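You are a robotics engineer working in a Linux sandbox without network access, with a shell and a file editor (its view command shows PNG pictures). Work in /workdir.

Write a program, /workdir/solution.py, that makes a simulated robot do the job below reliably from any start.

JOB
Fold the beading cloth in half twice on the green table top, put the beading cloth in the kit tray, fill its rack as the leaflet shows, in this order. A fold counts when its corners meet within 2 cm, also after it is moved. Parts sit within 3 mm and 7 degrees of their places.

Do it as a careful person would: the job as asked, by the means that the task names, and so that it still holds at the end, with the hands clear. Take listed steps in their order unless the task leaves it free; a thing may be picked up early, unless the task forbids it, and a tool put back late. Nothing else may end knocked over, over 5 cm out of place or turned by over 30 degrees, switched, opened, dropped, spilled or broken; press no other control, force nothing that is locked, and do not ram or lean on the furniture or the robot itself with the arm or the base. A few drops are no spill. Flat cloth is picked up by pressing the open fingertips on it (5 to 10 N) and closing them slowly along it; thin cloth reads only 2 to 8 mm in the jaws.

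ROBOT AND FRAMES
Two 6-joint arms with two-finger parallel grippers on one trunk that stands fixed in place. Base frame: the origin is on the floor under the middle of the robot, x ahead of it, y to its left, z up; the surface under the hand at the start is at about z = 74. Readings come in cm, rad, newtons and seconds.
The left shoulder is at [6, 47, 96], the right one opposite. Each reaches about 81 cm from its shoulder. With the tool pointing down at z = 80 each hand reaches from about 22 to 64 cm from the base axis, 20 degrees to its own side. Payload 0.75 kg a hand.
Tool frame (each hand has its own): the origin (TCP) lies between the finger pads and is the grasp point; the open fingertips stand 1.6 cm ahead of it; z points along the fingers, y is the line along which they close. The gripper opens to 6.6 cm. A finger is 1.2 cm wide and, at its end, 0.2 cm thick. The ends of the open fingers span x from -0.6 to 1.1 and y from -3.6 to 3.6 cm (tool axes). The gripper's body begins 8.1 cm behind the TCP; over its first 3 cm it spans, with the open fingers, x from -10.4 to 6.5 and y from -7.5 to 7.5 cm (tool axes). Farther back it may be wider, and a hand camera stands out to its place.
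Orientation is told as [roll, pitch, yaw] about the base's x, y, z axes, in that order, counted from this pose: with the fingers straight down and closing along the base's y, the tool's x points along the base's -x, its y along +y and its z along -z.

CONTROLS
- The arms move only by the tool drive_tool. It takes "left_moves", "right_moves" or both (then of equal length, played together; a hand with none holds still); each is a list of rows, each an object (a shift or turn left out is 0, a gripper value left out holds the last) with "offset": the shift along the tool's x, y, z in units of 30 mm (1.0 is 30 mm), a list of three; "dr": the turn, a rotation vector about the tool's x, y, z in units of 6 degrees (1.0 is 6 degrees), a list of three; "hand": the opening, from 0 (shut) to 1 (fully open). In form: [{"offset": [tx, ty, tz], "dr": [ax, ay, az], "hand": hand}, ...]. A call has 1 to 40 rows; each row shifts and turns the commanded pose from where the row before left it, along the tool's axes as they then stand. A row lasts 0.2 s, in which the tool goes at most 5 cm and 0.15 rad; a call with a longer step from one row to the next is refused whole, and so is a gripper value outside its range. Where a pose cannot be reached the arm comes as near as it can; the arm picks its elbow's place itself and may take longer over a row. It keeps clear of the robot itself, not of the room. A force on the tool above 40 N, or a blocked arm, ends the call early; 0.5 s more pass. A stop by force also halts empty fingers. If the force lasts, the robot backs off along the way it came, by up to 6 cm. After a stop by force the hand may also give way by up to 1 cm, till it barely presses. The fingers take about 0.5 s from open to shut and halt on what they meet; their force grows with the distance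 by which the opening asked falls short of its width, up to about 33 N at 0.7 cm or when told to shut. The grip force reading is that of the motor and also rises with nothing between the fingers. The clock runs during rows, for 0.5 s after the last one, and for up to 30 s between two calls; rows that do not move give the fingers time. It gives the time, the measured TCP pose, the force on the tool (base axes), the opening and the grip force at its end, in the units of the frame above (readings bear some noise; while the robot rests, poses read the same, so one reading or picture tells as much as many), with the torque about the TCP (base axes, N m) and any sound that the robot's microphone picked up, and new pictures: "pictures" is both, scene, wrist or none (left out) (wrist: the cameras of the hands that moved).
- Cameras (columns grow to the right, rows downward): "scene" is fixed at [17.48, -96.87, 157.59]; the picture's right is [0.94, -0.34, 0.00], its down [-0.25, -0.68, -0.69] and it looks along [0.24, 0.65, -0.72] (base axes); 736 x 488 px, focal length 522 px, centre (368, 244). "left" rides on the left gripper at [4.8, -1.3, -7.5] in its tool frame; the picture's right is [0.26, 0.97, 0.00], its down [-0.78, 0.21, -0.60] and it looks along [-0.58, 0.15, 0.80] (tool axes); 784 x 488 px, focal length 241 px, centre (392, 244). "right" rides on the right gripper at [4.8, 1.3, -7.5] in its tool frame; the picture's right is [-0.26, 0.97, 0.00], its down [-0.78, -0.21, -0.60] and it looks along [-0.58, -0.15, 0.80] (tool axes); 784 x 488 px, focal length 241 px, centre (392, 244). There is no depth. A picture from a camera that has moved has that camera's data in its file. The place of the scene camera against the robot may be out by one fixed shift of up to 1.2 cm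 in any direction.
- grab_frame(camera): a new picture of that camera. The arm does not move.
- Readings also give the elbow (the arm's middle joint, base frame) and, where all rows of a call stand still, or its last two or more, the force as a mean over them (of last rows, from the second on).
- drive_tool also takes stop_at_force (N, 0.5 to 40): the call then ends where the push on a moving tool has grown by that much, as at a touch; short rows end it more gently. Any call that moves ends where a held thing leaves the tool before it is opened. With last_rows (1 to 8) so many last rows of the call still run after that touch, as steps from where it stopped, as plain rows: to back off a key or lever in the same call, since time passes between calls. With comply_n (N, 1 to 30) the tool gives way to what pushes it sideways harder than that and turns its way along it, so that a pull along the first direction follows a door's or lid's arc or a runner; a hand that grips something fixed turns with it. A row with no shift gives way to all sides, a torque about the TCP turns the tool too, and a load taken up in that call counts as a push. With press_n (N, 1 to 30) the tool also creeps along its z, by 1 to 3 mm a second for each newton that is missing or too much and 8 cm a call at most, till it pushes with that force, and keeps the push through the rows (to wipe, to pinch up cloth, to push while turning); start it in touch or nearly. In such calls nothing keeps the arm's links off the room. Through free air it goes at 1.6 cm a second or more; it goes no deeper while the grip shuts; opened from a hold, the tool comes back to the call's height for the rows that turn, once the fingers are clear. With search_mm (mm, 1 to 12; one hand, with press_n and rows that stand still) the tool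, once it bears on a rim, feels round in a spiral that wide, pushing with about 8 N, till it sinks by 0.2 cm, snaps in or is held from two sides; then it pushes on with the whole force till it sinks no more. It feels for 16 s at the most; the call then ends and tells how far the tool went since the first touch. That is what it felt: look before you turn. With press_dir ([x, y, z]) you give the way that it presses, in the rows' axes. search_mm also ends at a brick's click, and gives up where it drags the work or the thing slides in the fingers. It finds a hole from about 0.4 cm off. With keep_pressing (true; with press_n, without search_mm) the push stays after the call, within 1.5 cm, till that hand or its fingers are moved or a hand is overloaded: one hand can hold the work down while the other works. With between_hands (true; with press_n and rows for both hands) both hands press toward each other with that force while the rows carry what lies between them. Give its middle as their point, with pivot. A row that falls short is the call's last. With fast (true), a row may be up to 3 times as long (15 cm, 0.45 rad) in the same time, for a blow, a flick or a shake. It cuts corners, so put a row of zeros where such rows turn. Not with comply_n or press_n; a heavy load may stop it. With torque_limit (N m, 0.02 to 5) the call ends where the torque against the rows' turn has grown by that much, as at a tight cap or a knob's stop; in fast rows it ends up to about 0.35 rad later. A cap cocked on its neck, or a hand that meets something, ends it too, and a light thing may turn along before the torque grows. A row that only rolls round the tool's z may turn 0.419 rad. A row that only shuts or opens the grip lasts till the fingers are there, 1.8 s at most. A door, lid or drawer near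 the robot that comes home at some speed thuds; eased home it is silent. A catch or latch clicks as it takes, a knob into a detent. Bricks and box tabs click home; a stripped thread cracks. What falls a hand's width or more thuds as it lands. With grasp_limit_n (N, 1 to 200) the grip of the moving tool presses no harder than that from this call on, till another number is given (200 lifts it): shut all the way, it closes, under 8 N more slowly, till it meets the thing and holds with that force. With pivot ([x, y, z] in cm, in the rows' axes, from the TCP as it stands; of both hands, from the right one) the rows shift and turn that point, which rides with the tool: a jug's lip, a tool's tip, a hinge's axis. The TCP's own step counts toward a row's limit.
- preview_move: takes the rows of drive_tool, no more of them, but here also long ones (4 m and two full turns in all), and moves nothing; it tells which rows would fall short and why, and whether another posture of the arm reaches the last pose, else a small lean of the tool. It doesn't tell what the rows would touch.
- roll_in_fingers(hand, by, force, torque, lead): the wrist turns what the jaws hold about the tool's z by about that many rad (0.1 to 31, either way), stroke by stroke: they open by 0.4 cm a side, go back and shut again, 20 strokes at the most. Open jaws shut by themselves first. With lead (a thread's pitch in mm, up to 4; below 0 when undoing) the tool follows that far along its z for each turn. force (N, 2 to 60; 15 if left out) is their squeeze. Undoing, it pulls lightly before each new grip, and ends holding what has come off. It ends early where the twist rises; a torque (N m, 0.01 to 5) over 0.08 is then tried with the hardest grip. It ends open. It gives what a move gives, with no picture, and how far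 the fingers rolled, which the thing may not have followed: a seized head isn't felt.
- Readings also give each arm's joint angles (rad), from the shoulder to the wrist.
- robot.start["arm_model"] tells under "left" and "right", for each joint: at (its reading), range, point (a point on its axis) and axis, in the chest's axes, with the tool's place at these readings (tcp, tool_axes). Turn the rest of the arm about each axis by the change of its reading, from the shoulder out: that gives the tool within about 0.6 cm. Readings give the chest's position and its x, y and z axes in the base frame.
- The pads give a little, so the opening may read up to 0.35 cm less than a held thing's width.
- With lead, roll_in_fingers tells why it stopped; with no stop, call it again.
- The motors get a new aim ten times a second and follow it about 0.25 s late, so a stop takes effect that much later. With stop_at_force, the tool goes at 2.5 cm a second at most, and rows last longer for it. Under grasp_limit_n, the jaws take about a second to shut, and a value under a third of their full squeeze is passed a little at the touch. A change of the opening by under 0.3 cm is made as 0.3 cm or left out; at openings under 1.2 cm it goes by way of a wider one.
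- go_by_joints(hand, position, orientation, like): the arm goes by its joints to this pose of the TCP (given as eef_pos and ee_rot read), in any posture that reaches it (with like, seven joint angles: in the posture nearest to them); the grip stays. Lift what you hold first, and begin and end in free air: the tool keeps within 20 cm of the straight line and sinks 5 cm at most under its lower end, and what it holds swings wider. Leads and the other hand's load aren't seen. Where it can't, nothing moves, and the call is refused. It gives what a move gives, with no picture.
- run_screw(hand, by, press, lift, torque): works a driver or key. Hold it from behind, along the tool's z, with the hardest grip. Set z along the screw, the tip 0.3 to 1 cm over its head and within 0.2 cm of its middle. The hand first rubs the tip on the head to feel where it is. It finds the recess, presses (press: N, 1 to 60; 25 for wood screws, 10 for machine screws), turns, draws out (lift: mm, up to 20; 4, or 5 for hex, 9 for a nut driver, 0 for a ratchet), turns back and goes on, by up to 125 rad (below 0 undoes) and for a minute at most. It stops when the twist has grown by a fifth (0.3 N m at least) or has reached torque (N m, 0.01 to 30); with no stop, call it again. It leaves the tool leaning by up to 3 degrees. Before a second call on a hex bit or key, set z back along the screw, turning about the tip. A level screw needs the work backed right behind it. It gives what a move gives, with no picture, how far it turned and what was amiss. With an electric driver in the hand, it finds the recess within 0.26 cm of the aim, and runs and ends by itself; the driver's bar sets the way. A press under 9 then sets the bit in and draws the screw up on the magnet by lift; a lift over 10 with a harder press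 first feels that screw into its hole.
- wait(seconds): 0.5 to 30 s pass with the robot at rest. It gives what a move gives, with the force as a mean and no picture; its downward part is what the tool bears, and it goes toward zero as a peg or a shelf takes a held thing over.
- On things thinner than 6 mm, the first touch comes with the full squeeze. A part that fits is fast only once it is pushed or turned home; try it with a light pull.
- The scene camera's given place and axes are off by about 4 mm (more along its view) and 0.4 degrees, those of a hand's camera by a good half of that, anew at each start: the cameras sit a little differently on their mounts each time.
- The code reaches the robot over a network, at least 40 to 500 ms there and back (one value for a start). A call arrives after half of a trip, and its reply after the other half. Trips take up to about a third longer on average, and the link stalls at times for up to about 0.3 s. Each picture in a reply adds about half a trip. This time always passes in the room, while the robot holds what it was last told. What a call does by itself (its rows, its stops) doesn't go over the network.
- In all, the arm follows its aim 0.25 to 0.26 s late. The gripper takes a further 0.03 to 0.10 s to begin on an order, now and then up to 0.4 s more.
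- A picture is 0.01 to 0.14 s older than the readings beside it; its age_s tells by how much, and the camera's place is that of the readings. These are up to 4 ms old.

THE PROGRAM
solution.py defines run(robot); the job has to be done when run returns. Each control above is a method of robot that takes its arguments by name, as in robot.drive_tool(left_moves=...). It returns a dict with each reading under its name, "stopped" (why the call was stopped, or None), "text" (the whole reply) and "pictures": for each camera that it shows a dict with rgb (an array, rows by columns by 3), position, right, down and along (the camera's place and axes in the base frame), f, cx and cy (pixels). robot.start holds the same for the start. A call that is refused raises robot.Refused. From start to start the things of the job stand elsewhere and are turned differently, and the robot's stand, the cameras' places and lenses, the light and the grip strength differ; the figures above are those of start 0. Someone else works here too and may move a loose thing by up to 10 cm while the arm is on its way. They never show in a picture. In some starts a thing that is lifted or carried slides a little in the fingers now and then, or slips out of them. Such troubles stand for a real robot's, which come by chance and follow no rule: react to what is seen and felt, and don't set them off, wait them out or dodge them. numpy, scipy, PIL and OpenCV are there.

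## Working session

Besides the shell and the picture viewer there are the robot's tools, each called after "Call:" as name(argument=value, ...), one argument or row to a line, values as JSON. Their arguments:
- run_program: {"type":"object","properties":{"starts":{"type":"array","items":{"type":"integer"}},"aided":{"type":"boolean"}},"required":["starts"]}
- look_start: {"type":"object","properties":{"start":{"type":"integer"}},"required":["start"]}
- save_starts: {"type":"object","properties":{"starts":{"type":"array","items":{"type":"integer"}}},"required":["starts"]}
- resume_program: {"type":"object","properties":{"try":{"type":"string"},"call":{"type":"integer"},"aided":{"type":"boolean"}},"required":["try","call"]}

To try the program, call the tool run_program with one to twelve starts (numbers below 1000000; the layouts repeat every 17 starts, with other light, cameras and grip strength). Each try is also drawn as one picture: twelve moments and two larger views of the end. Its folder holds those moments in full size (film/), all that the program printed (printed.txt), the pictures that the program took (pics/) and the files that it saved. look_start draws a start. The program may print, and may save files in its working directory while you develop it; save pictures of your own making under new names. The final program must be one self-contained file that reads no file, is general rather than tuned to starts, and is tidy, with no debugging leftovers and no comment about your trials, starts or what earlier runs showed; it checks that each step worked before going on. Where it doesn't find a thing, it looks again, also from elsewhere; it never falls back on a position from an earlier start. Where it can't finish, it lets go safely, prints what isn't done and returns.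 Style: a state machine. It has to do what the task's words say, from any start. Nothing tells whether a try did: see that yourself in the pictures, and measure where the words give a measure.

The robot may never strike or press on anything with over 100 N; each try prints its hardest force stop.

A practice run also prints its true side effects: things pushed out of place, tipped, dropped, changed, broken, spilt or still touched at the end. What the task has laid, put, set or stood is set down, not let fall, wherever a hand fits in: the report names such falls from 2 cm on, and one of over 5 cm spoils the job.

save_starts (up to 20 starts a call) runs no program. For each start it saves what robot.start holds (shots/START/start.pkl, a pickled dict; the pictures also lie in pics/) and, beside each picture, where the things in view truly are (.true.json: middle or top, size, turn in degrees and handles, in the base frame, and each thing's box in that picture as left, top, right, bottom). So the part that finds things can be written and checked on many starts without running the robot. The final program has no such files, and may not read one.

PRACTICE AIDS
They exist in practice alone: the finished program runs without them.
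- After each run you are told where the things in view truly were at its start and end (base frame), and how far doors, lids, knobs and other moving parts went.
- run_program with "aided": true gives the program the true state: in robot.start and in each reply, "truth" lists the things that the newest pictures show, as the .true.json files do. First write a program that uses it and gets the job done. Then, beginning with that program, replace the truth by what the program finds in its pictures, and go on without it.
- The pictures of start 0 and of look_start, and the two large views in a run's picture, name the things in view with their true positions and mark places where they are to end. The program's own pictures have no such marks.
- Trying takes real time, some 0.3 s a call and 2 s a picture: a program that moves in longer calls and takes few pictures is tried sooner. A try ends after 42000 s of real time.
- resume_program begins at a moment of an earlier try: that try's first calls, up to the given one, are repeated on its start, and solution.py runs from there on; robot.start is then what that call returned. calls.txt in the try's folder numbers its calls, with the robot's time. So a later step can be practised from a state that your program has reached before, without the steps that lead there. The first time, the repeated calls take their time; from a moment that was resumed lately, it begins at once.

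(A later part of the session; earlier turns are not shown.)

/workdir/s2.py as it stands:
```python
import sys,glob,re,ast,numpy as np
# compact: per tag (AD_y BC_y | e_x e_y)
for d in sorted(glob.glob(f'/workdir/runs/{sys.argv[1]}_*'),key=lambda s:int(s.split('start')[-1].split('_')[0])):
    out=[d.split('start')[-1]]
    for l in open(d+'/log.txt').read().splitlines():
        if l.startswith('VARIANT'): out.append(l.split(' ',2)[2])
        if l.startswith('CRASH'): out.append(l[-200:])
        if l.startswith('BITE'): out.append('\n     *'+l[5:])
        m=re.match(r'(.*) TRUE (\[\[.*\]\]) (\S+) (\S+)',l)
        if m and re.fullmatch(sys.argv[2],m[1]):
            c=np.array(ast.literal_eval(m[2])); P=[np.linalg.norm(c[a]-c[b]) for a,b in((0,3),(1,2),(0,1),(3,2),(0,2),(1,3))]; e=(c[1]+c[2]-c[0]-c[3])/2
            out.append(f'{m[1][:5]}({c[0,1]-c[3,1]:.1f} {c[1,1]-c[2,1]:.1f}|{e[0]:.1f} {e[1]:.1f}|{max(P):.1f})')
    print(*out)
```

Call:
run_program(
  starts=[34,35,36,37,39,40,41,44,45,46,47,57],
  aided=true,
)

```text
start 34: the program ran to its end; ended at 107 s after 40 calls; force stops 0; side effects: none; picture: runs/026_start34/film.png
truly, at the start (base frame, cm): beading cloth middle [44.0, -3.5, 74.1], its own corners [[25.8, 11.6, 74.1], [28.9, -20.6, 74.1], [61.1, -18.0, 74.1], [58.0, 14.2, 74.1]], 100% lying open; green table top top [54.5, -2.0, 74.0], turned -90.0 degrees; kit tray top [50.0, -35.5, 74.5], turned -90.0 degrees; sample tube middle [43.9, 29.5, 77.2], turned -24.0 degrees; sample tube middle [60.3, 28.6, 77.2], turned 61.0 degrees; sample tube middle [33.1, 22.4, 77.2], turned 148.0 degrees; needle case middle [43.4, 19.3, 77.2], turned -96.0 degrees; thread bobbin middle [27.0, 18.9, 75.1], turned 99.0 degrees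; thread bobbin middle [48.9, 23.3, 75.1], turned 152.0 degrees; beeswax cake middle [55.8, 21.7, 75.7], turned -166.0 degrees; kit tray middle [46.0, -35.5, 77.5], turned -90.0 degrees
truly, at the end (base frame, cm): beading cloth middle [49.8, -36.0, 75.6], its own corners [[56.4, -41.9, 75.2], [55.6, -42.5, 75.7], [58.0, -44.4, 74.7], [54.5, -40.8, 75.0]], 28% lying open; green table top top [54.5, -2.0, 74.0], turned -90.0 degrees; kit tray top [50.0, -35.5, 74.5], turned -90.0 degrees; sample tube middle [43.9, 29.5, 77.2], turned -24.0 degrees; sample tube middle [60.3, 28.6, 77.2], turned 61.0 degrees; sample tube middle [33.1, 22.4, 77.2], turned 148.0 degrees; needle case middle [43.4, 19.3, 77.2], turned -96.0 degrees; thread bobbin middle [27.0, 18.9, 75.1], turned 99.0 degrees; thread bobbin middle [48.9, 23.3, 75.1], turned 152.0 degrees; beeswax cake middle [55.8, 21.7, 75.7], turned -166.0 degrees; kit tray middle [46.0, -35.5, 77.5], turned -90.0 degrees; leaflet middle [74.0, -37.3, 87.3], turned -91.0 degrees

start 35: the program ran to its end; ended at 130 s after 51 calls; force stops 0; side effects: none; picture: runs/026_start35/film.png
truly, at the start (base frame, cm): beading cloth middle [43.1, -0.8, 74.1], its own corners [[25.3, 14.8, 74.1], [27.6, -17.5, 74.1], [59.9, -15.7, 74.1], [57.5, 16.5, 74.1]], 100% lying open; green table top top [54.5, -2.0, 74.0], turned -90.0 degrees; kit tray top [50.0, -35.5, 74.5], turned -90.0 degrees; sample tube middle [45.4, 28.0, 77.2], turned -21.0 degrees; sample tube middle [46.6, 37.7, 77.2], turned -137.0 degrees; sample tube middle [60.1, 34.9, 77.2], turned 57.0 degrees; needle case middle [29.8, 27.4, 77.2], turned -75.0 degrees; thread bobbin middle [39.8, 34.6, 75.1], turned -140.0 degrees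; thread bobbin middle [30.2, 40.5, 75.1], turned 169.0 degrees; beeswax cake middle [35.4, 22.7, 75.7], turned -44.0 degrees; kit tray middle [46.0, -35.5, 77.5], turned -90.0 degrees
truly, at the end (base frame, cm): beading cloth middle [49.0, -39.2, 75.9], its own corners [[42.9, -30.0, 74.6], [44.0, -30.2, 74.7], [42.5, -29.2, 75.7], [50.0, -36.1, 74.7]], 24% lying open; green table top top [54.5, -2.0, 74.0], turned -90.0 degrees; kit tray top [50.0, -35.5, 74.5], turned -90.0 degrees; sample tube middle [45.4, 28.0, 77.2], turned -21.0 degrees; sample tube middle [46.6, 37.7, 77.2], turned -137.0 degrees; sample tube middle [60.1, 34.9, 77.2], turned 57.0 degrees; needle case middle [29.8, 27.4, 77.2], turned -75.0 degrees; thread bobbin middle [39.8, 34.6, 75.1], turned -140.0 degrees; thread bobbin middle [30.2, 40.5, 75.1], turned 169.0 degrees; beeswax cake middle [35.4, 22.7, 75.7], turned -44.0 degrees; kit tray middle [46.0, -35.5, 77.5], turned -90.0 degrees; leaflet middle [74.1, -39.2, 87.3], turned -89.0 degrees

start 36: the program ran to its end; ended at 150 s after 48 calls; force stops 0; side effects: none; picture: runs/026_start36/film.png
truly, at the start (base frame, cm): beading cloth middle [38.9, 1.9, 74.1], its own corners [[21.8, 18.2, 74.1], [22.9, -14.2, 74.1], [55.2, -13.7, 74.1], [54.1, 18.6, 74.1]], 100% lying open; green table top top [49.5, 3.0, 74.0], turned -90.0 degrees; kit tray top [45.0, -30.5, 74.5], turned -90.0 degrees; sample tube middle [32.9, 26.0, 77.2], turned 72.0 degrees; sample tube middle [52.4, 30.8, 77.2], turned -77.0 degrees; sample tube middle [32.3, 40.4, 77.2], turned -54.0 degrees; needle case middle [37.2, 35.8, 77.2], turned -64.0 degrees; thread bobbin middle [37.5, 29.0, 75.1], turned 85.0 degrees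; thread bobbin middle [44.9, 41.6, 75.1], turned 65.0 degrees; beeswax cake middle [36.6, 55.4, 75.7], turned 62.0 degrees; kit tray middle [41.0, -30.5, 77.5], turned -90.0 degrees
truly, at the end (base frame, cm): beading cloth middle [47.6, -32.6, 75.3], its own corners [[38.2, -31.0, 74.8], [38.6, -24.9, 74.6], [37.9, -24.5, 76.8], [41.6, -35.3, 74.6]], 33% lying open; green table top top [49.5, 3.0, 74.0], turned -90.0 degrees; kit tray top [45.1, -30.5, 74.5], turned -90.0 degrees; sample tube middle [32.9, 26.0, 77.2], turned 72.0 degrees; sample tube middle [52.4, 30.8, 77.2], turned -77.0 degrees; sample tube middle [32.3, 40.4, 77.2], turned -54.0 degrees; needle case middle [37.2, 35.8, 77.2], turned -64.0 degrees; thread bobbin middle [37.5, 29.0, 75.1], turned 85.0 degrees; thread bobbin middle [44.9, 41.6, 75.1], turned 65.0 degrees; beeswax cake middle [36.6, 55.4, 75.7], turned 62.0 degrees; kit tray middle [41.1, -30.5, 77.5], turned -90.0 degrees; leaflet middle [69.4, -31.2, 87.3], turned -91.0 degrees

start 37: the program ran to its end; ended at 104 s after 39 calls; force stops 0; side effects: none; picture: runs/026_start37/film.png
truly, at the start (base frame, cm): beading cloth middle [45.4, -3.2, 74.1], its own corners [[26.7, 11.4, 74.1], [30.9, -20.7, 74.1], [63.0, -17.2, 74.1], [58.8, 14.9, 74.1]], 100% lying open; green table top top [54.5, -2.0, 74.0], turned -90.0 degrees; kit tray top [50.0, -35.5, 74.5], turned -90.0 degrees; sample tube middle [42.2, 32.1, 77.2], turned 40.0 degrees; sample tube middle [35.0, 19.2, 77.2], turned -174.0 degrees; sample tube middle [40.8, 19.1, 77.2], turned 44.0 degrees; needle case middle [33.6, 35.0, 77.2], turned -117.0 degrees; thread bobbin middle [35.0, 44.6, 75.1], turned 138.0 degrees;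 thread bobbin middle [48.4, 41.5, 75.1], turned -67.0 degrees; beeswax cake middle [30.6, 26.5, 75.7], turned -24.0 degrees; kit tray middle [46.0, -35.5, 77.5], turned -90.0 degrees
truly, at the end (base frame, cm): beading cloth middle [49.0, -37.3, 75.5], its own corners [[57.2, -41.2, 75.6], [58.2, -42.5, 75.5], [58.8, -43.4, 75.2], [54.6, -40.4, 76.0]], 27% lying open; green table top top [54.5, -2.0, 74.0], turned -90.0 degrees; kit tray top [50.0, -35.5, 74.5], turned -90.0 degrees; sample tube middle [42.2, 32.1, 77.2], turned 40.0 degrees; sample tube middle [35.0, 19.2, 77.2], turned -174.0 degrees; sample tube middle [40.8, 19.1, 77.2], turned 44.0 degrees; needle case middle [33.6, 35.0, 77.2], turned -117.0 degrees; thread bobbin middle [35.0, 44.6, 75.1], turned 138.0 degrees; thread bobbin middle [48.4, 41.5, 75.1], turned -67.0 degrees; beeswax cake middle [30.6, 26.5, 75.7], turned -24.0 degrees; kit tray middle [46.0, -35.5, 77.5], turned -90.0 degrees; leaflet middle [74.9, -37.8, 87.3], turned -90.0 degrees

start 39: the program ran to its end; ended at 95 s after 38 calls; force stops 0; side effects: none; picture: runs/026_start39/film.png
truly, at the start (base frame, cm): beading cloth middle [44.7, -4.2, 74.1], its own corners [[28.2, 12.7, 74.1], [28.1, -19.7, 74.1], [60.4, -20.3, 74.1], [60.5, 11.9, 74.1]], 100% lying open; green table top top [54.5, -2.0, 74.0], turned -90.0 degrees; kit tray top [50.0, -35.5, 74.5], turned -90.0 degrees; sample tube middle [61.6, 25.1, 77.2], turned -39.0 degrees; sample tube middle [36.2, 20.5, 77.2], turned -32.0 degrees; sample tube middle [34.7, 45.3, 77.2], turned -157.0 degrees; needle case middle [44.9, 35.3, 77.2], turned -100.0 degrees; thread bobbin middle [27.2, 17.8, 75.1], turned -12.0 degrees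; thread bobbin middle [55.8, 37.7, 75.1], turned -144.0 degrees; beeswax cake middle [32.0, 28.9, 75.7], turned 170.0 degrees; kit tray middle [46.0, -35.5, 77.5], turned -90.0 degrees
truly, at the end (base frame, cm): beading cloth middle [48.1, -34.7, 75.9], its own corners [[56.9, -41.9, 75.4], [57.6, -43.4, 75.5], [57.9, -44.3, 74.6], [39.6, -22.3, 78.0]], 25% lying open; green table top top [54.5, -2.0, 74.0], turned -90.0 degrees; kit tray top [50.0, -35.5, 74.5], turned -90.0 degrees; sample tube middle [61.6, 25.1, 77.2], turned -39.0 degrees; sample tube middle [36.2, 20.5, 77.2], turned -32.0 degrees; sample tube middle [34.7, 45.3, 77.2], turned -157.0 degrees; needle case middle [44.9, 35.3, 77.2], turned -100.0 degrees; thread bobbin middle [27.2, 17.8, 75.1], turned -12.0 degrees; thread bobbin middle [55.8, 37.7, 75.1], turned -144.0 degrees; beeswax cake middle [32.0, 28.9, 75.7], turned 170.0 degrees; kit tray middle [46.0, -35.5, 77.5], turned -90.0 degrees; leaflet middle [74.2, -27.9, 87.3], turned -90.0 degrees

start 40: the program ran to its end; ended at 146 s after 53 calls; force stops 0; side effects: none; picture: runs/026_start40/film.png
truly, at the start (base frame, cm): beading cloth middle [49.6, 0.8, 74.1], its own corners [[32.3, 16.8, 74.1], [33.8, -15.5, 74.1], [66.1, -14.5, 74.1], [64.5, 17.7, 74.1]], 100% lying open; green table top top [59.5, 3.0, 74.0], turned -90.0 degrees; kit tray top [55.0, -30.5, 74.5], turned -90.0 degrees; sample tube middle [60.6, 35.7, 77.2], turned -172.0 degrees; sample tube middle [32.8, 32.9, 77.2], turned -83.0 degrees; sample tube middle [41.4, 51.8, 77.2], turned -52.0 degrees; needle case middle [38.1, 35.2, 77.2], turned -90.0 degrees; thread bobbin middle [56.8, 44.3, 75.1], turned 25.0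 degrees; thread bobbin middle [52.5, 27.3, 75.1], turned -8.0 degrees; beeswax cake middle [34.6, 40.2, 75.7], turned -114.0 degrees; kit tray middle [51.0, -30.5, 77.5], turned -90.0 degrees
truly, at the end (base frame, cm): beading cloth middle [54.6, -32.4, 75.0], its own corners [[49.0, -23.3, 74.8], [48.6, -23.9, 74.8], [47.6, -25.1, 75.5], [49.4, -23.7, 74.6]], 27% lying open; green table top top [59.5, 3.0, 74.0], turned -90.0 degrees; kit tray top [55.0, -30.5, 74.5], turned -90.0 degrees; sample tube middle [60.6, 35.7, 77.2], turned -172.0 degrees; sample tube middle [32.8, 32.9, 77.2], turned -83.0 degrees; sample tube middle [41.4, 51.8, 77.2], turned -52.0 degrees; needle case middle [38.1, 35.2, 77.2], turned -90.0 degrees; thread bobbin middle [56.8, 44.3, 75.1], turned 25.0 degrees; thread bobbin middle [52.5, 27.3, 75.1], turned -8.0 degrees; beeswax cake middle [34.6, 40.2, 75.7], turned -114.0 degrees; kit tray middle [51.0, -30.5, 77.5], turned -90.0 degrees; leaflet middle [78.8, -32.4, 87.3], turned -90.0 degrees

start 41: the program ran to its end; ended at 95 s after 37 calls; force stops 0; side effects: none; picture: runs/026_start41/film.png
truly, at the start (base frame, cm): beading cloth middle [46.6, -0.1, 74.1], its own corners [[28.6, 15.4, 74.1], [31.2, -16.9, 74.1], [63.5, -14.9, 74.1], [60.9, 17.3, 74.1]], 100% lying open; green table top top [54.5, -2.0, 74.0], turned -90.0 degrees; kit tray top [50.0, -35.5, 74.5], turned -90.0 degrees; sample tube middle [40.7, 50.4, 77.2], turned -14.0 degrees; sample tube middle [37.3, 21.2, 77.2], turned -54.0 degrees; sample tube middle [32.3, 37.8, 77.2], turned -124.0 degrees; needle case middle [42.7, 29.5, 77.2], turned -59.0 degrees; thread bobbin middle [55.3, 24.5, 75.1], turned -157.0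 degrees; thread bobbin middle [45.2, 18.4, 75.1], turned -110.0 degrees; beeswax cake middle [29.3, 24.5, 75.7], turned 165.0 degrees; kit tray middle [46.0, -35.5, 77.5], turned -90.0 degrees
truly, at the end (base frame, cm): beading cloth middle [47.6, -33.7, 75.7], its own corners [[55.3, -41.8, 76.3], [55.8, -43.2, 75.5], [55.7, -44.4, 74.8], [31.1, -27.7, 77.7]], 35% lying open; kit tray top [50.0, -35.5, 74.5], turned -90.0 degrees; sample tube middle [40.7, 50.4, 77.2], turned -14.0 degrees; sample tube middle [37.3, 21.2, 77.2], turned -54.0 degrees; sample tube middle [32.3, 37.8, 77.2], turned -124.0 degrees; needle case middle [42.7, 29.5, 77.2], turned -59.0 degrees; thread bobbin middle [55.3, 24.5, 75.1], turned -157.0 degrees; thread bobbin middle [45.2, 18.4, 75.1], turned -110.0 degrees; beeswax cake middle [29.3, 24.5, 75.7], turned 165.0 degrees; kit tray middle [46.0, -35.5, 77.5], turned -90.0 degrees; leaflet middle [74.9, -37.0, 87.3], turned -90.0 degrees

start 44: the program ran to its end; ended at 135 s after 55 calls; force stops 0; side effects: none; picture: runs/026_start44/film.png
truly, at the start (base frame, cm): beading cloth middle [51.6, 9.9, 74.1], its own corners [[33.6, 25.4, 74.1], [36.2, -6.9, 74.1], [68.5, -4.9, 74.1], [65.9, 27.3, 74.1]], 100% lying open; green table top top [59.5, 8.0, 74.0], turned -90.0 degrees; kit tray top [55.0, -25.5, 74.5], turned -90.0 degrees; sample tube middle [44.2, 35.5, 77.2], turned 123.0 degrees; sample tube middle [41.8, 28.5, 77.2], turned 164.0 degrees; sample tube middle [56.7, 31.7, 77.2], turned -134.0 degrees; needle case middle [33.1, 35.3, 77.2], turned -56.0 degrees; thread bobbin middle [35.2, 27.9, 75.1], turned 140.0 degrees; thread bobbin middle [59.7, 55.6, 75.1], turned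 47.0 degrees; beeswax cake middle [36.7, 45.4, 75.7], turned -88.0 degrees; kit tray middle [51.0, -25.5, 77.5], turned -90.0 degrees
truly, at the end (base frame, cm): beading cloth middle [56.8, -26.6, 75.2], its own corners [[50.6, -18.2, 75.4], [47.9, -19.8, 76.0], [47.9, -21.8, 75.7], [48.2, -23.6, 74.6]], 28% lying open; green table top top [59.5, 8.0, 74.0], turned -90.0 degrees; kit tray top [55.1, -25.4, 74.5], turned -90.0 degrees; sample tube middle [44.2, 35.5, 77.2], turned 123.0 degrees; sample tube middle [41.8, 28.5, 77.2], turned 164.0 degrees; sample tube middle [56.7, 31.7, 77.2], turned -134.0 degrees; needle case middle [33.1, 35.3, 77.2], turned -56.0 degrees; thread bobbin middle [35.2, 27.9, 75.1], turned 140.0 degrees; thread bobbin middle [59.7, 55.6, 75.1], turned 47.0 degrees; beeswax cake middle [36.7, 45.4, 75.7], turned -88.0 degrees; kit tray middle [51.1, -25.4, 77.5], turned -90.0 degrees; leaflet middle [79.0, -28.1, 87.3], turned -91.0 degrees

start 45: the program ran to its end; ended at 145 s after 53 calls; force stops 0; side effects: none; picture: runs/026_start45/film.png
truly, at the start (base frame, cm): beading cloth middle [49.6, 0.0, 74.1], its own corners [[32.2, 16.0, 74.1], [33.8, -16.3, 74.1], [66.1, -15.3, 74.1], [64.5, 16.9, 74.1]], 100% lying open; green table top top [59.5, -2.0, 74.0], turned -90.0 degrees; kit tray top [55.0, -35.5, 74.5], turned -90.0 degrees; sample tube middle [58.2, 32.4, 77.2], turned -90.0 degrees; sample tube middle [47.4, 26.0, 77.2], turned 60.0 degrees; sample tube middle [41.1, 42.5, 77.2], turned -151.0 degrees; needle case middle [42.4, 28.0, 77.2], turned -74.0 degrees; thread bobbin middle [36.5, 36.3, 75.1], turned 29.0 degrees; thread bobbin middle [63.4, 44.1, 75.1], turned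 97.0 degrees; beeswax cake middle [38.1, 26.0, 75.7], turned -96.0 degrees; kit tray middle [51.0, -35.5, 77.5], turned -90.0 degrees
truly, at the end (base frame, cm): beading cloth middle [56.1, -38.2, 75.6], its own corners [[44.5, -40.1, 74.6], [50.7, -29.3, 75.1], [64.0, -43.2, 74.6], [46.3, -28.2, 74.6]], 32% lying open; green table top top [59.5, -2.0, 74.0], turned -90.0 degrees; kit tray top [55.1, -35.4, 74.5], turned -90.0 degrees; sample tube middle [58.2, 32.4, 77.2], turned -90.0 degrees; sample tube middle [47.4, 26.0, 77.2], turned 60.0 degrees; sample tube middle [41.1, 42.5, 77.2], turned -151.0 degrees; needle case middle [42.4, 28.0, 77.2], turned -74.0 degrees; thread bobbin middle [36.5, 36.3, 75.1], turned 29.0 degrees; thread bobbin middle [63.4, 44.1, 75.1], turned 97.0 degrees; beeswax cake middle [38.1, 26.0, 75.7], turned -96.0 degrees; kit tray middle [51.1, -35.3, 77.5], turned -90.0 degrees; leaflet middle [79.9, -37.0, 87.3], turned -90.0 degrees

start 46: the program ran to its end; ended at 98 s after 37 calls; force stops 0; side effects: none; picture: runs/026_start46/film.png
truly, at the start (base frame, cm): beading cloth middle [38.5, -6.9, 74.1], its own corners [[20.7, 8.8, 74.1], [22.9, -23.5, 74.1], [55.2, -21.9, 74.1], [53.0, 10.3, 74.1]], 100% lying open; green table top top [49.5, -7.0, 74.0], turned -90.0 degrees; kit tray top [45.0, -40.5, 74.5], turned -90.0 degrees; sample tube middle [52.0, 35.1, 77.2], turned 145.0 degrees; sample tube middle [37.5, 31.7, 77.2], turned -78.0 degrees; sample tube middle [56.3, 22.1, 77.2], turned -84.0 degrees; needle case middle [26.5, 13.1, 77.2], turned -75.0 degrees; thread bobbin middle [36.5, 18.6, 75.1], turned 109.0 degrees; thread bobbin middle [37.9, 14.0, 75.1], turned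 4.0 degrees; beeswax cake middle [45.7, 24.8, 75.7], turned 29.0 degrees; kit tray middle [41.0, -40.5, 77.5], turned -90.0 degrees
truly, at the end (base frame, cm): beading cloth middle [41.8, -38.9, 76.0], its own corners [[49.7, -46.1, 76.6], [51.0, -46.4, 75.8], [52.1, -48.0, 74.8], [25.0, -34.0, 76.8]], 33% lying open; green table top top [49.5, -7.0, 74.0], turned -90.0 degrees; kit tray top [45.0, -40.5, 74.5], turned -90.0 degrees; sample tube middle [52.0, 35.1, 77.2], turned 145.0 degrees; sample tube middle [37.5, 31.7, 77.2], turned -78.0 degrees; sample tube middle [56.3, 22.1, 77.2], turned -84.0 degrees; needle case middle [26.5, 13.1, 77.2], turned -75.0 degrees; thread bobbin middle [36.5, 18.6, 75.1], turned 109.0 degrees; thread bobbin middle [37.9, 14.0, 75.1], turned 4.0 degrees; beeswax cake middle [45.7, 24.8, 75.7], turned 29.0 degrees; kit tray middle [41.0, -40.5, 77.5], turned -90.0 degrees; leaflet middle [69.3, -39.0, 87.3], turned -91.0 degrees

start 47: the program ran to its end; ended at 141 s after 50 calls; force stops 0; side effects: none; picture: runs/026_start47/film.png
truly, at the start (base frame, cm): beading cloth middle [46.6, 9.9, 74.1], its own corners [[28.6, 25.4, 74.1], [31.2, -6.9, 74.1], [63.5, -4.9, 74.1], [60.9, 27.3, 74.1]], 100% lying open; green table top top [54.5, 8.0, 74.0], turned -90.0 degrees; kit tray top [50.0, -25.5, 74.5], turned -90.0 degrees; sample tube middle [63.4, 32.3, 77.2], turned -65.0 degrees; sample tube middle [36.7, 34.4, 77.2], turned 143.0 degrees; sample tube middle [28.7, 40.2, 77.2], turned -104.0 degrees; needle case middle [35.3, 43.7, 77.2], turned -66.0 degrees; thread bobbin middle [43.2, 38.9, 75.1], turned -78.0 degrees; thread bobbin middle [30.2, 34.4, 75.1], turned 158.0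 degrees; beeswax cake middle [59.2, 39.1, 75.7], turned -39.0 degrees; kit tray middle [46.0, -25.5, 77.5], turned -90.0 degrees
truly, at the end (base frame, cm): beading cloth middle [50.8, -28.5, 75.8], its own corners [[43.1, -20.9, 74.6], [43.2, -19.5, 75.2], [42.5, -20.8, 75.7], [47.2, -24.9, 75.1]], 27% lying open; green table top top [54.5, 8.0, 74.0], turned -90.0 degrees; kit tray top [50.0, -25.5, 74.5], turned -90.0 degrees; sample tube middle [63.4, 32.3, 77.2], turned -65.0 degrees; sample tube middle [36.7, 34.4, 77.2], turned 143.0 degrees; sample tube middle [28.7, 40.2, 77.2], turned -104.0 degrees; needle case middle [35.3, 43.7, 77.2], turned -66.0 degrees; thread bobbin middle [43.2, 38.9, 75.1], turned -78.0 degrees; thread bobbin middle [30.2, 34.4, 75.1], turned 158.0 degrees; beeswax cake middle [59.2, 39.1, 75.7], turned -39.0 degrees; kit tray middle [46.0, -25.5, 77.5], turned -90.0 degrees; leaflet middle [74.5, -28.5, 87.3], turned -89.0 degrees

start 57: the program ran to its end; ended at 135 s after 51 calls; force stops 0; side effects: none; picture: runs/026_start57/film.png
truly, at the start (base frame, cm): beading cloth middle [49.6, 0.8, 74.1], its own corners [[32.3, 16.8, 74.1], [33.8, -15.5, 74.1], [66.1, -14.5, 74.1], [64.5, 17.7, 74.1]], 100% lying open; green table top top [59.5, 3.0, 74.0], turned -90.0 degrees; kit tray top [55.0, -30.5, 74.5], turned -90.0 degrees; sample tube middle [60.6, 35.7, 77.2], turned -172.0 degrees; sample tube middle [32.8, 32.9, 77.2], turned -83.0 degrees; sample tube middle [41.4, 51.8, 77.2], turned -52.0 degrees; needle case middle [38.1, 35.2, 77.2], turned -90.0 degrees; thread bobbin middle [56.8, 44.3, 75.1], turned 25.0 degrees; thread bobbin middle [52.5, 27.3, 75.1], turned -8.0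 degrees; beeswax cake middle [34.6, 40.2, 75.7], turned -114.0 degrees; kit tray middle [51.0, -30.5, 77.5], turned -90.0 degrees
truly, at the end (base frame, cm): beading cloth middle [56.4, -33.2, 75.2], its own corners [[49.1, -31.6, 74.6], [46.8, -25.7, 74.6], [46.2, -26.1, 75.8], [49.8, -31.5, 74.6]], 31% lying open; green table top top [59.5, 3.0, 74.0], turned -90.0 degrees; kit tray top [55.0, -30.5, 74.5], turned -90.0 degrees; sample tube middle [60.6, 35.7, 77.2], turned -172.0 degrees; sample tube middle [32.8, 32.9, 77.2], turned -83.0 degrees; sample tube middle [41.4, 51.8, 77.2], turned -52.0 degrees; needle case middle [38.1, 35.2, 77.2], turned -90.0 degrees; thread bobbin middle [56.8, 44.3, 75.1], turned 25.0 degrees; thread bobbin middle [52.5, 27.3, 75.1], turned -8.0 degrees; beeswax cake middle [34.6, 40.2, 75.7], turned -114.0 degrees; kit tray middle [51.0, -30.5, 77.5], turned -90.0 degrees; leaflet middle [78.8, -32.4, 87.3], turned -90.0 degrees
```

```bash
cd /workdir && ls && python3 s2.py 026 'FOLD2|SW1|up_.|carry|over|END|cnip|hang'
```

```text
F.pkl
build.py
count
crop.py
dev
e1.py
e10.py
e11.py
e12.py
e13.py
e14.py
e15.py
e16.py
e17.py
e18.py
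e19.py
e2.py
e3.py
e4.py
e5.py
e6.py
e7.py
e8.py
e9.py
f1.py
g.sh
last.sh
mont.py
pick.py
pics
poses.pkl
runs
s2.py
sc.py
shots
solution.py
src
start0
summ.py
t1.py
t10.py
t11.py
t12.py
t13.py
t14.py
t15.py
t2.py
t3.py
t4.py
t5.py
t6.py
t7.py
t8.py
t9.py
tab.py
v
vars
vv.py
world.pkl
34 FOLD2(0.8 0.2|-0.4 -0.2|0.9) SW1(0.8 0.2|-0.4 -0.2|0.9) 5.0 1 cnip(0.4 -0.6|-0.0 -0.1|1.9) 
     *c 0.37 hang(0.4 -0.6|0.1 -0.1|1.8) over(0.4 -0.5|0.1 -0.1|1.8) END(-1.1 1.9|1.3 -2.1|5.0)
35 FOLD2(0.9 0.4|0.0 0.0|1.0) 6.2 0 cnip(0.4 0.3|0.1 0.3|2.8) 
     *c 0.32 hang(-6.7 0.2|2.9 -3.3|25.7) over(2.9 -0.2|-0.8 1.9|5.2) END(5.6 -0.1|-1.7 3.0|6.9) cnip(3.1 -0.2|-0.1 1.6|3.4) 
     *c 0.4 hang(-5.7 -0.2|3.1 -2.8|25.3) over(5.2 -0.4|-2.4 2.5|8.0) END(6.1 -1.0|-3.2 3.4|10.2)
36 FOLD2(0.8 0.4|-0.3 0.3|1.2) 6.2 0 cnip(-0.7 0.2|0.6 -0.6|2.9) 
     *c 0.34 hang(-2.8 0.2|5.0 -1.7|27.4) over(6.3 -0.1|0.3 3.1|7.5) END(8.3 0.2|-1.3 4.2|8.7) cnip(6.4 0.1|0.5 2.8|6.6) 
     *c 0.34 hang(6.3 0.3|12.0 -3.8|29.8) over(4.3 -0.2|0.3 7.3|10.6) END(4.3 -0.4|-1.7 8.4|11.6)
37 FOLD2(0.8 0.2|0.1 0.1|0.9) SW1(0.8 0.2|0.1 0.1|0.9) 6.2 1 cnip(0.9 -0.2|0.7 0.7|3.5) 
     *c 0.41 hang(0.9 -0.2|0.8 0.8|3.5) over(0.8 0.0|0.8 0.6|3.5) END(-0.8 0.9|2.6 -2.2|5.2)
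39 FOLD2(0.7 0.7|0.2 0.4|1.1) 5.0 1 cnip(-0.9 0.3|1.4 -0.0|3.2) 
     *c 0.36 hang(-5.4 0.2|6.2 -2.2|27.6) over(-19.1 0.3|8.3 -9.1|24.6) END(-19.6 0.9|9.5 -11.7|28.8)
40 FOLD2(0.8 0.2|-0.4 0.2|1.0) SW1(0.8 0.3|-0.4 0.2|1.0) d 
     *d 0.32 z 0.3 up_d(1.0 0.4|-0.4 0.2|1.2) carry(1.0 1.5|-0.7 -0.5|1.8) over(0.5 1.5|-0.6 -0.8|2.0) END(0.5 1.5|-0.6 -0.8|2.0) cnip(0.1 0.2|-0.3 -0.2|2.6) 
     *c 0.36 hang(0.1 0.5|-0.2 -0.4|2.6) over(0.1 0.1|-0.4 -0.2|2.5) END(0.4 1.2|-1.1 -1.0|2.5)
41 FOLD2(0.9 0.5|-0.2 -0.3|1.1) 5.0 1 cnip(-1.3 0.4|0.4 -1.5|3.6) 
     *c 0.3 hang(-5.4 0.5|4.8 -3.4|27.7) over(-12.9 0.5|10.9 -7.2|26.3) END(-14.1 1.2|12.6 -9.0|29.9)
44 FOLD2(0.9 0.4|-0.5 0.3|1.4) f 
     *f 0.71 z 0.4 up_f(1.0 0.7|-0.5 0.2|1.3) carry(0.8 2.1|-0.2 -1.3|2.8) over(0.9 2.6|-0.2 -1.3|3.2) END(0.9 2.5|-0.3 -1.3|3.1) cnip(-1.2 0.2|0.1 -1.7|3.4) 
     *c 0.27 hang(-10.2 1.2|5.2 -6.7|25.0) over(2.6 1.3|0.6 0.1|5.3) END(5.4 2.0|-1.5 0.1|6.0)
45 FOLD2(0.9 0.6|0.2 0.9|1.6) d 
     *d 0.83 z 0.4 up_d(0.9 0.5|0.1 0.9|1.7) carry(0.7 2.9|0.3 -0.7|3.0) over(0.9 3.6|0.3 -1.3|3.8) END(0.9 3.4|0.2 -1.2|3.6) cnip(0.8 2.3|1.1 -2.2|3.7) 
     *c 0.21 hang(-0.1 6.1|16.3 -13.4|29.2) over(-11.9 12.9|12.5 -2.6|23.2) END(-11.9 13.9|12.0 -2.1|23.2)
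46 FOLD2(0.9 0.1|-0.4 0.2|1.1) 6.2 1 cnip(-1.8 0.7|0.4 -1.7|4.9) 
     *c 0.36 hang(-2.2 0.6|5.3 -1.7|29.0) over(-9.8 0.6|11.4 -5.5|26.0) END(-12.1 1.6|14.2 -7.2|30.6)
47 FOLD2(0.9 0.6|0.3 1.1|1.9) d 
     *d 0.86 z 0.4 up_d(0.9 0.6|0.5 1.3|2.0) carry(0.8 1.4|-0.1 0.9|2.1) over(0.1 1.7|-0.1 0.3|1.8) END(0.0 1.7|-0.1 0.4|1.8) cnip(-0.1 0.8|0.6 0.4|2.0) 
     *c 0.34 hang(-5.8 0.8|4.9 -2.5|26.7) over(3.4 0.7|-0.6 2.3|6.0) END(4.0 1.3|-2.3 2.8|6.7)
57 FOLD2(0.9 0.4|0.3 -0.0|1.0) f 
     *f 0.34 z 0.4 up_f(1.0 1.6|0.2 -0.4|2.0) carry(0.6 1.8|0.2 -0.7|2.1) over(-0.2 1.9|0.0 -1.6|2.7) END(-0.2 1.9|-0.1 -1.5|2.6) cnip(-0.3 0.3|2.0 -2.1|6.0) 
     *c 0.29 hang(-0.2 0.3|15.1 -8.5|27.9) over(-0.1 -0.2|-0.4 5.1|7.8) END(-0.1 0.4|-2.9 5.7|6.6)
```

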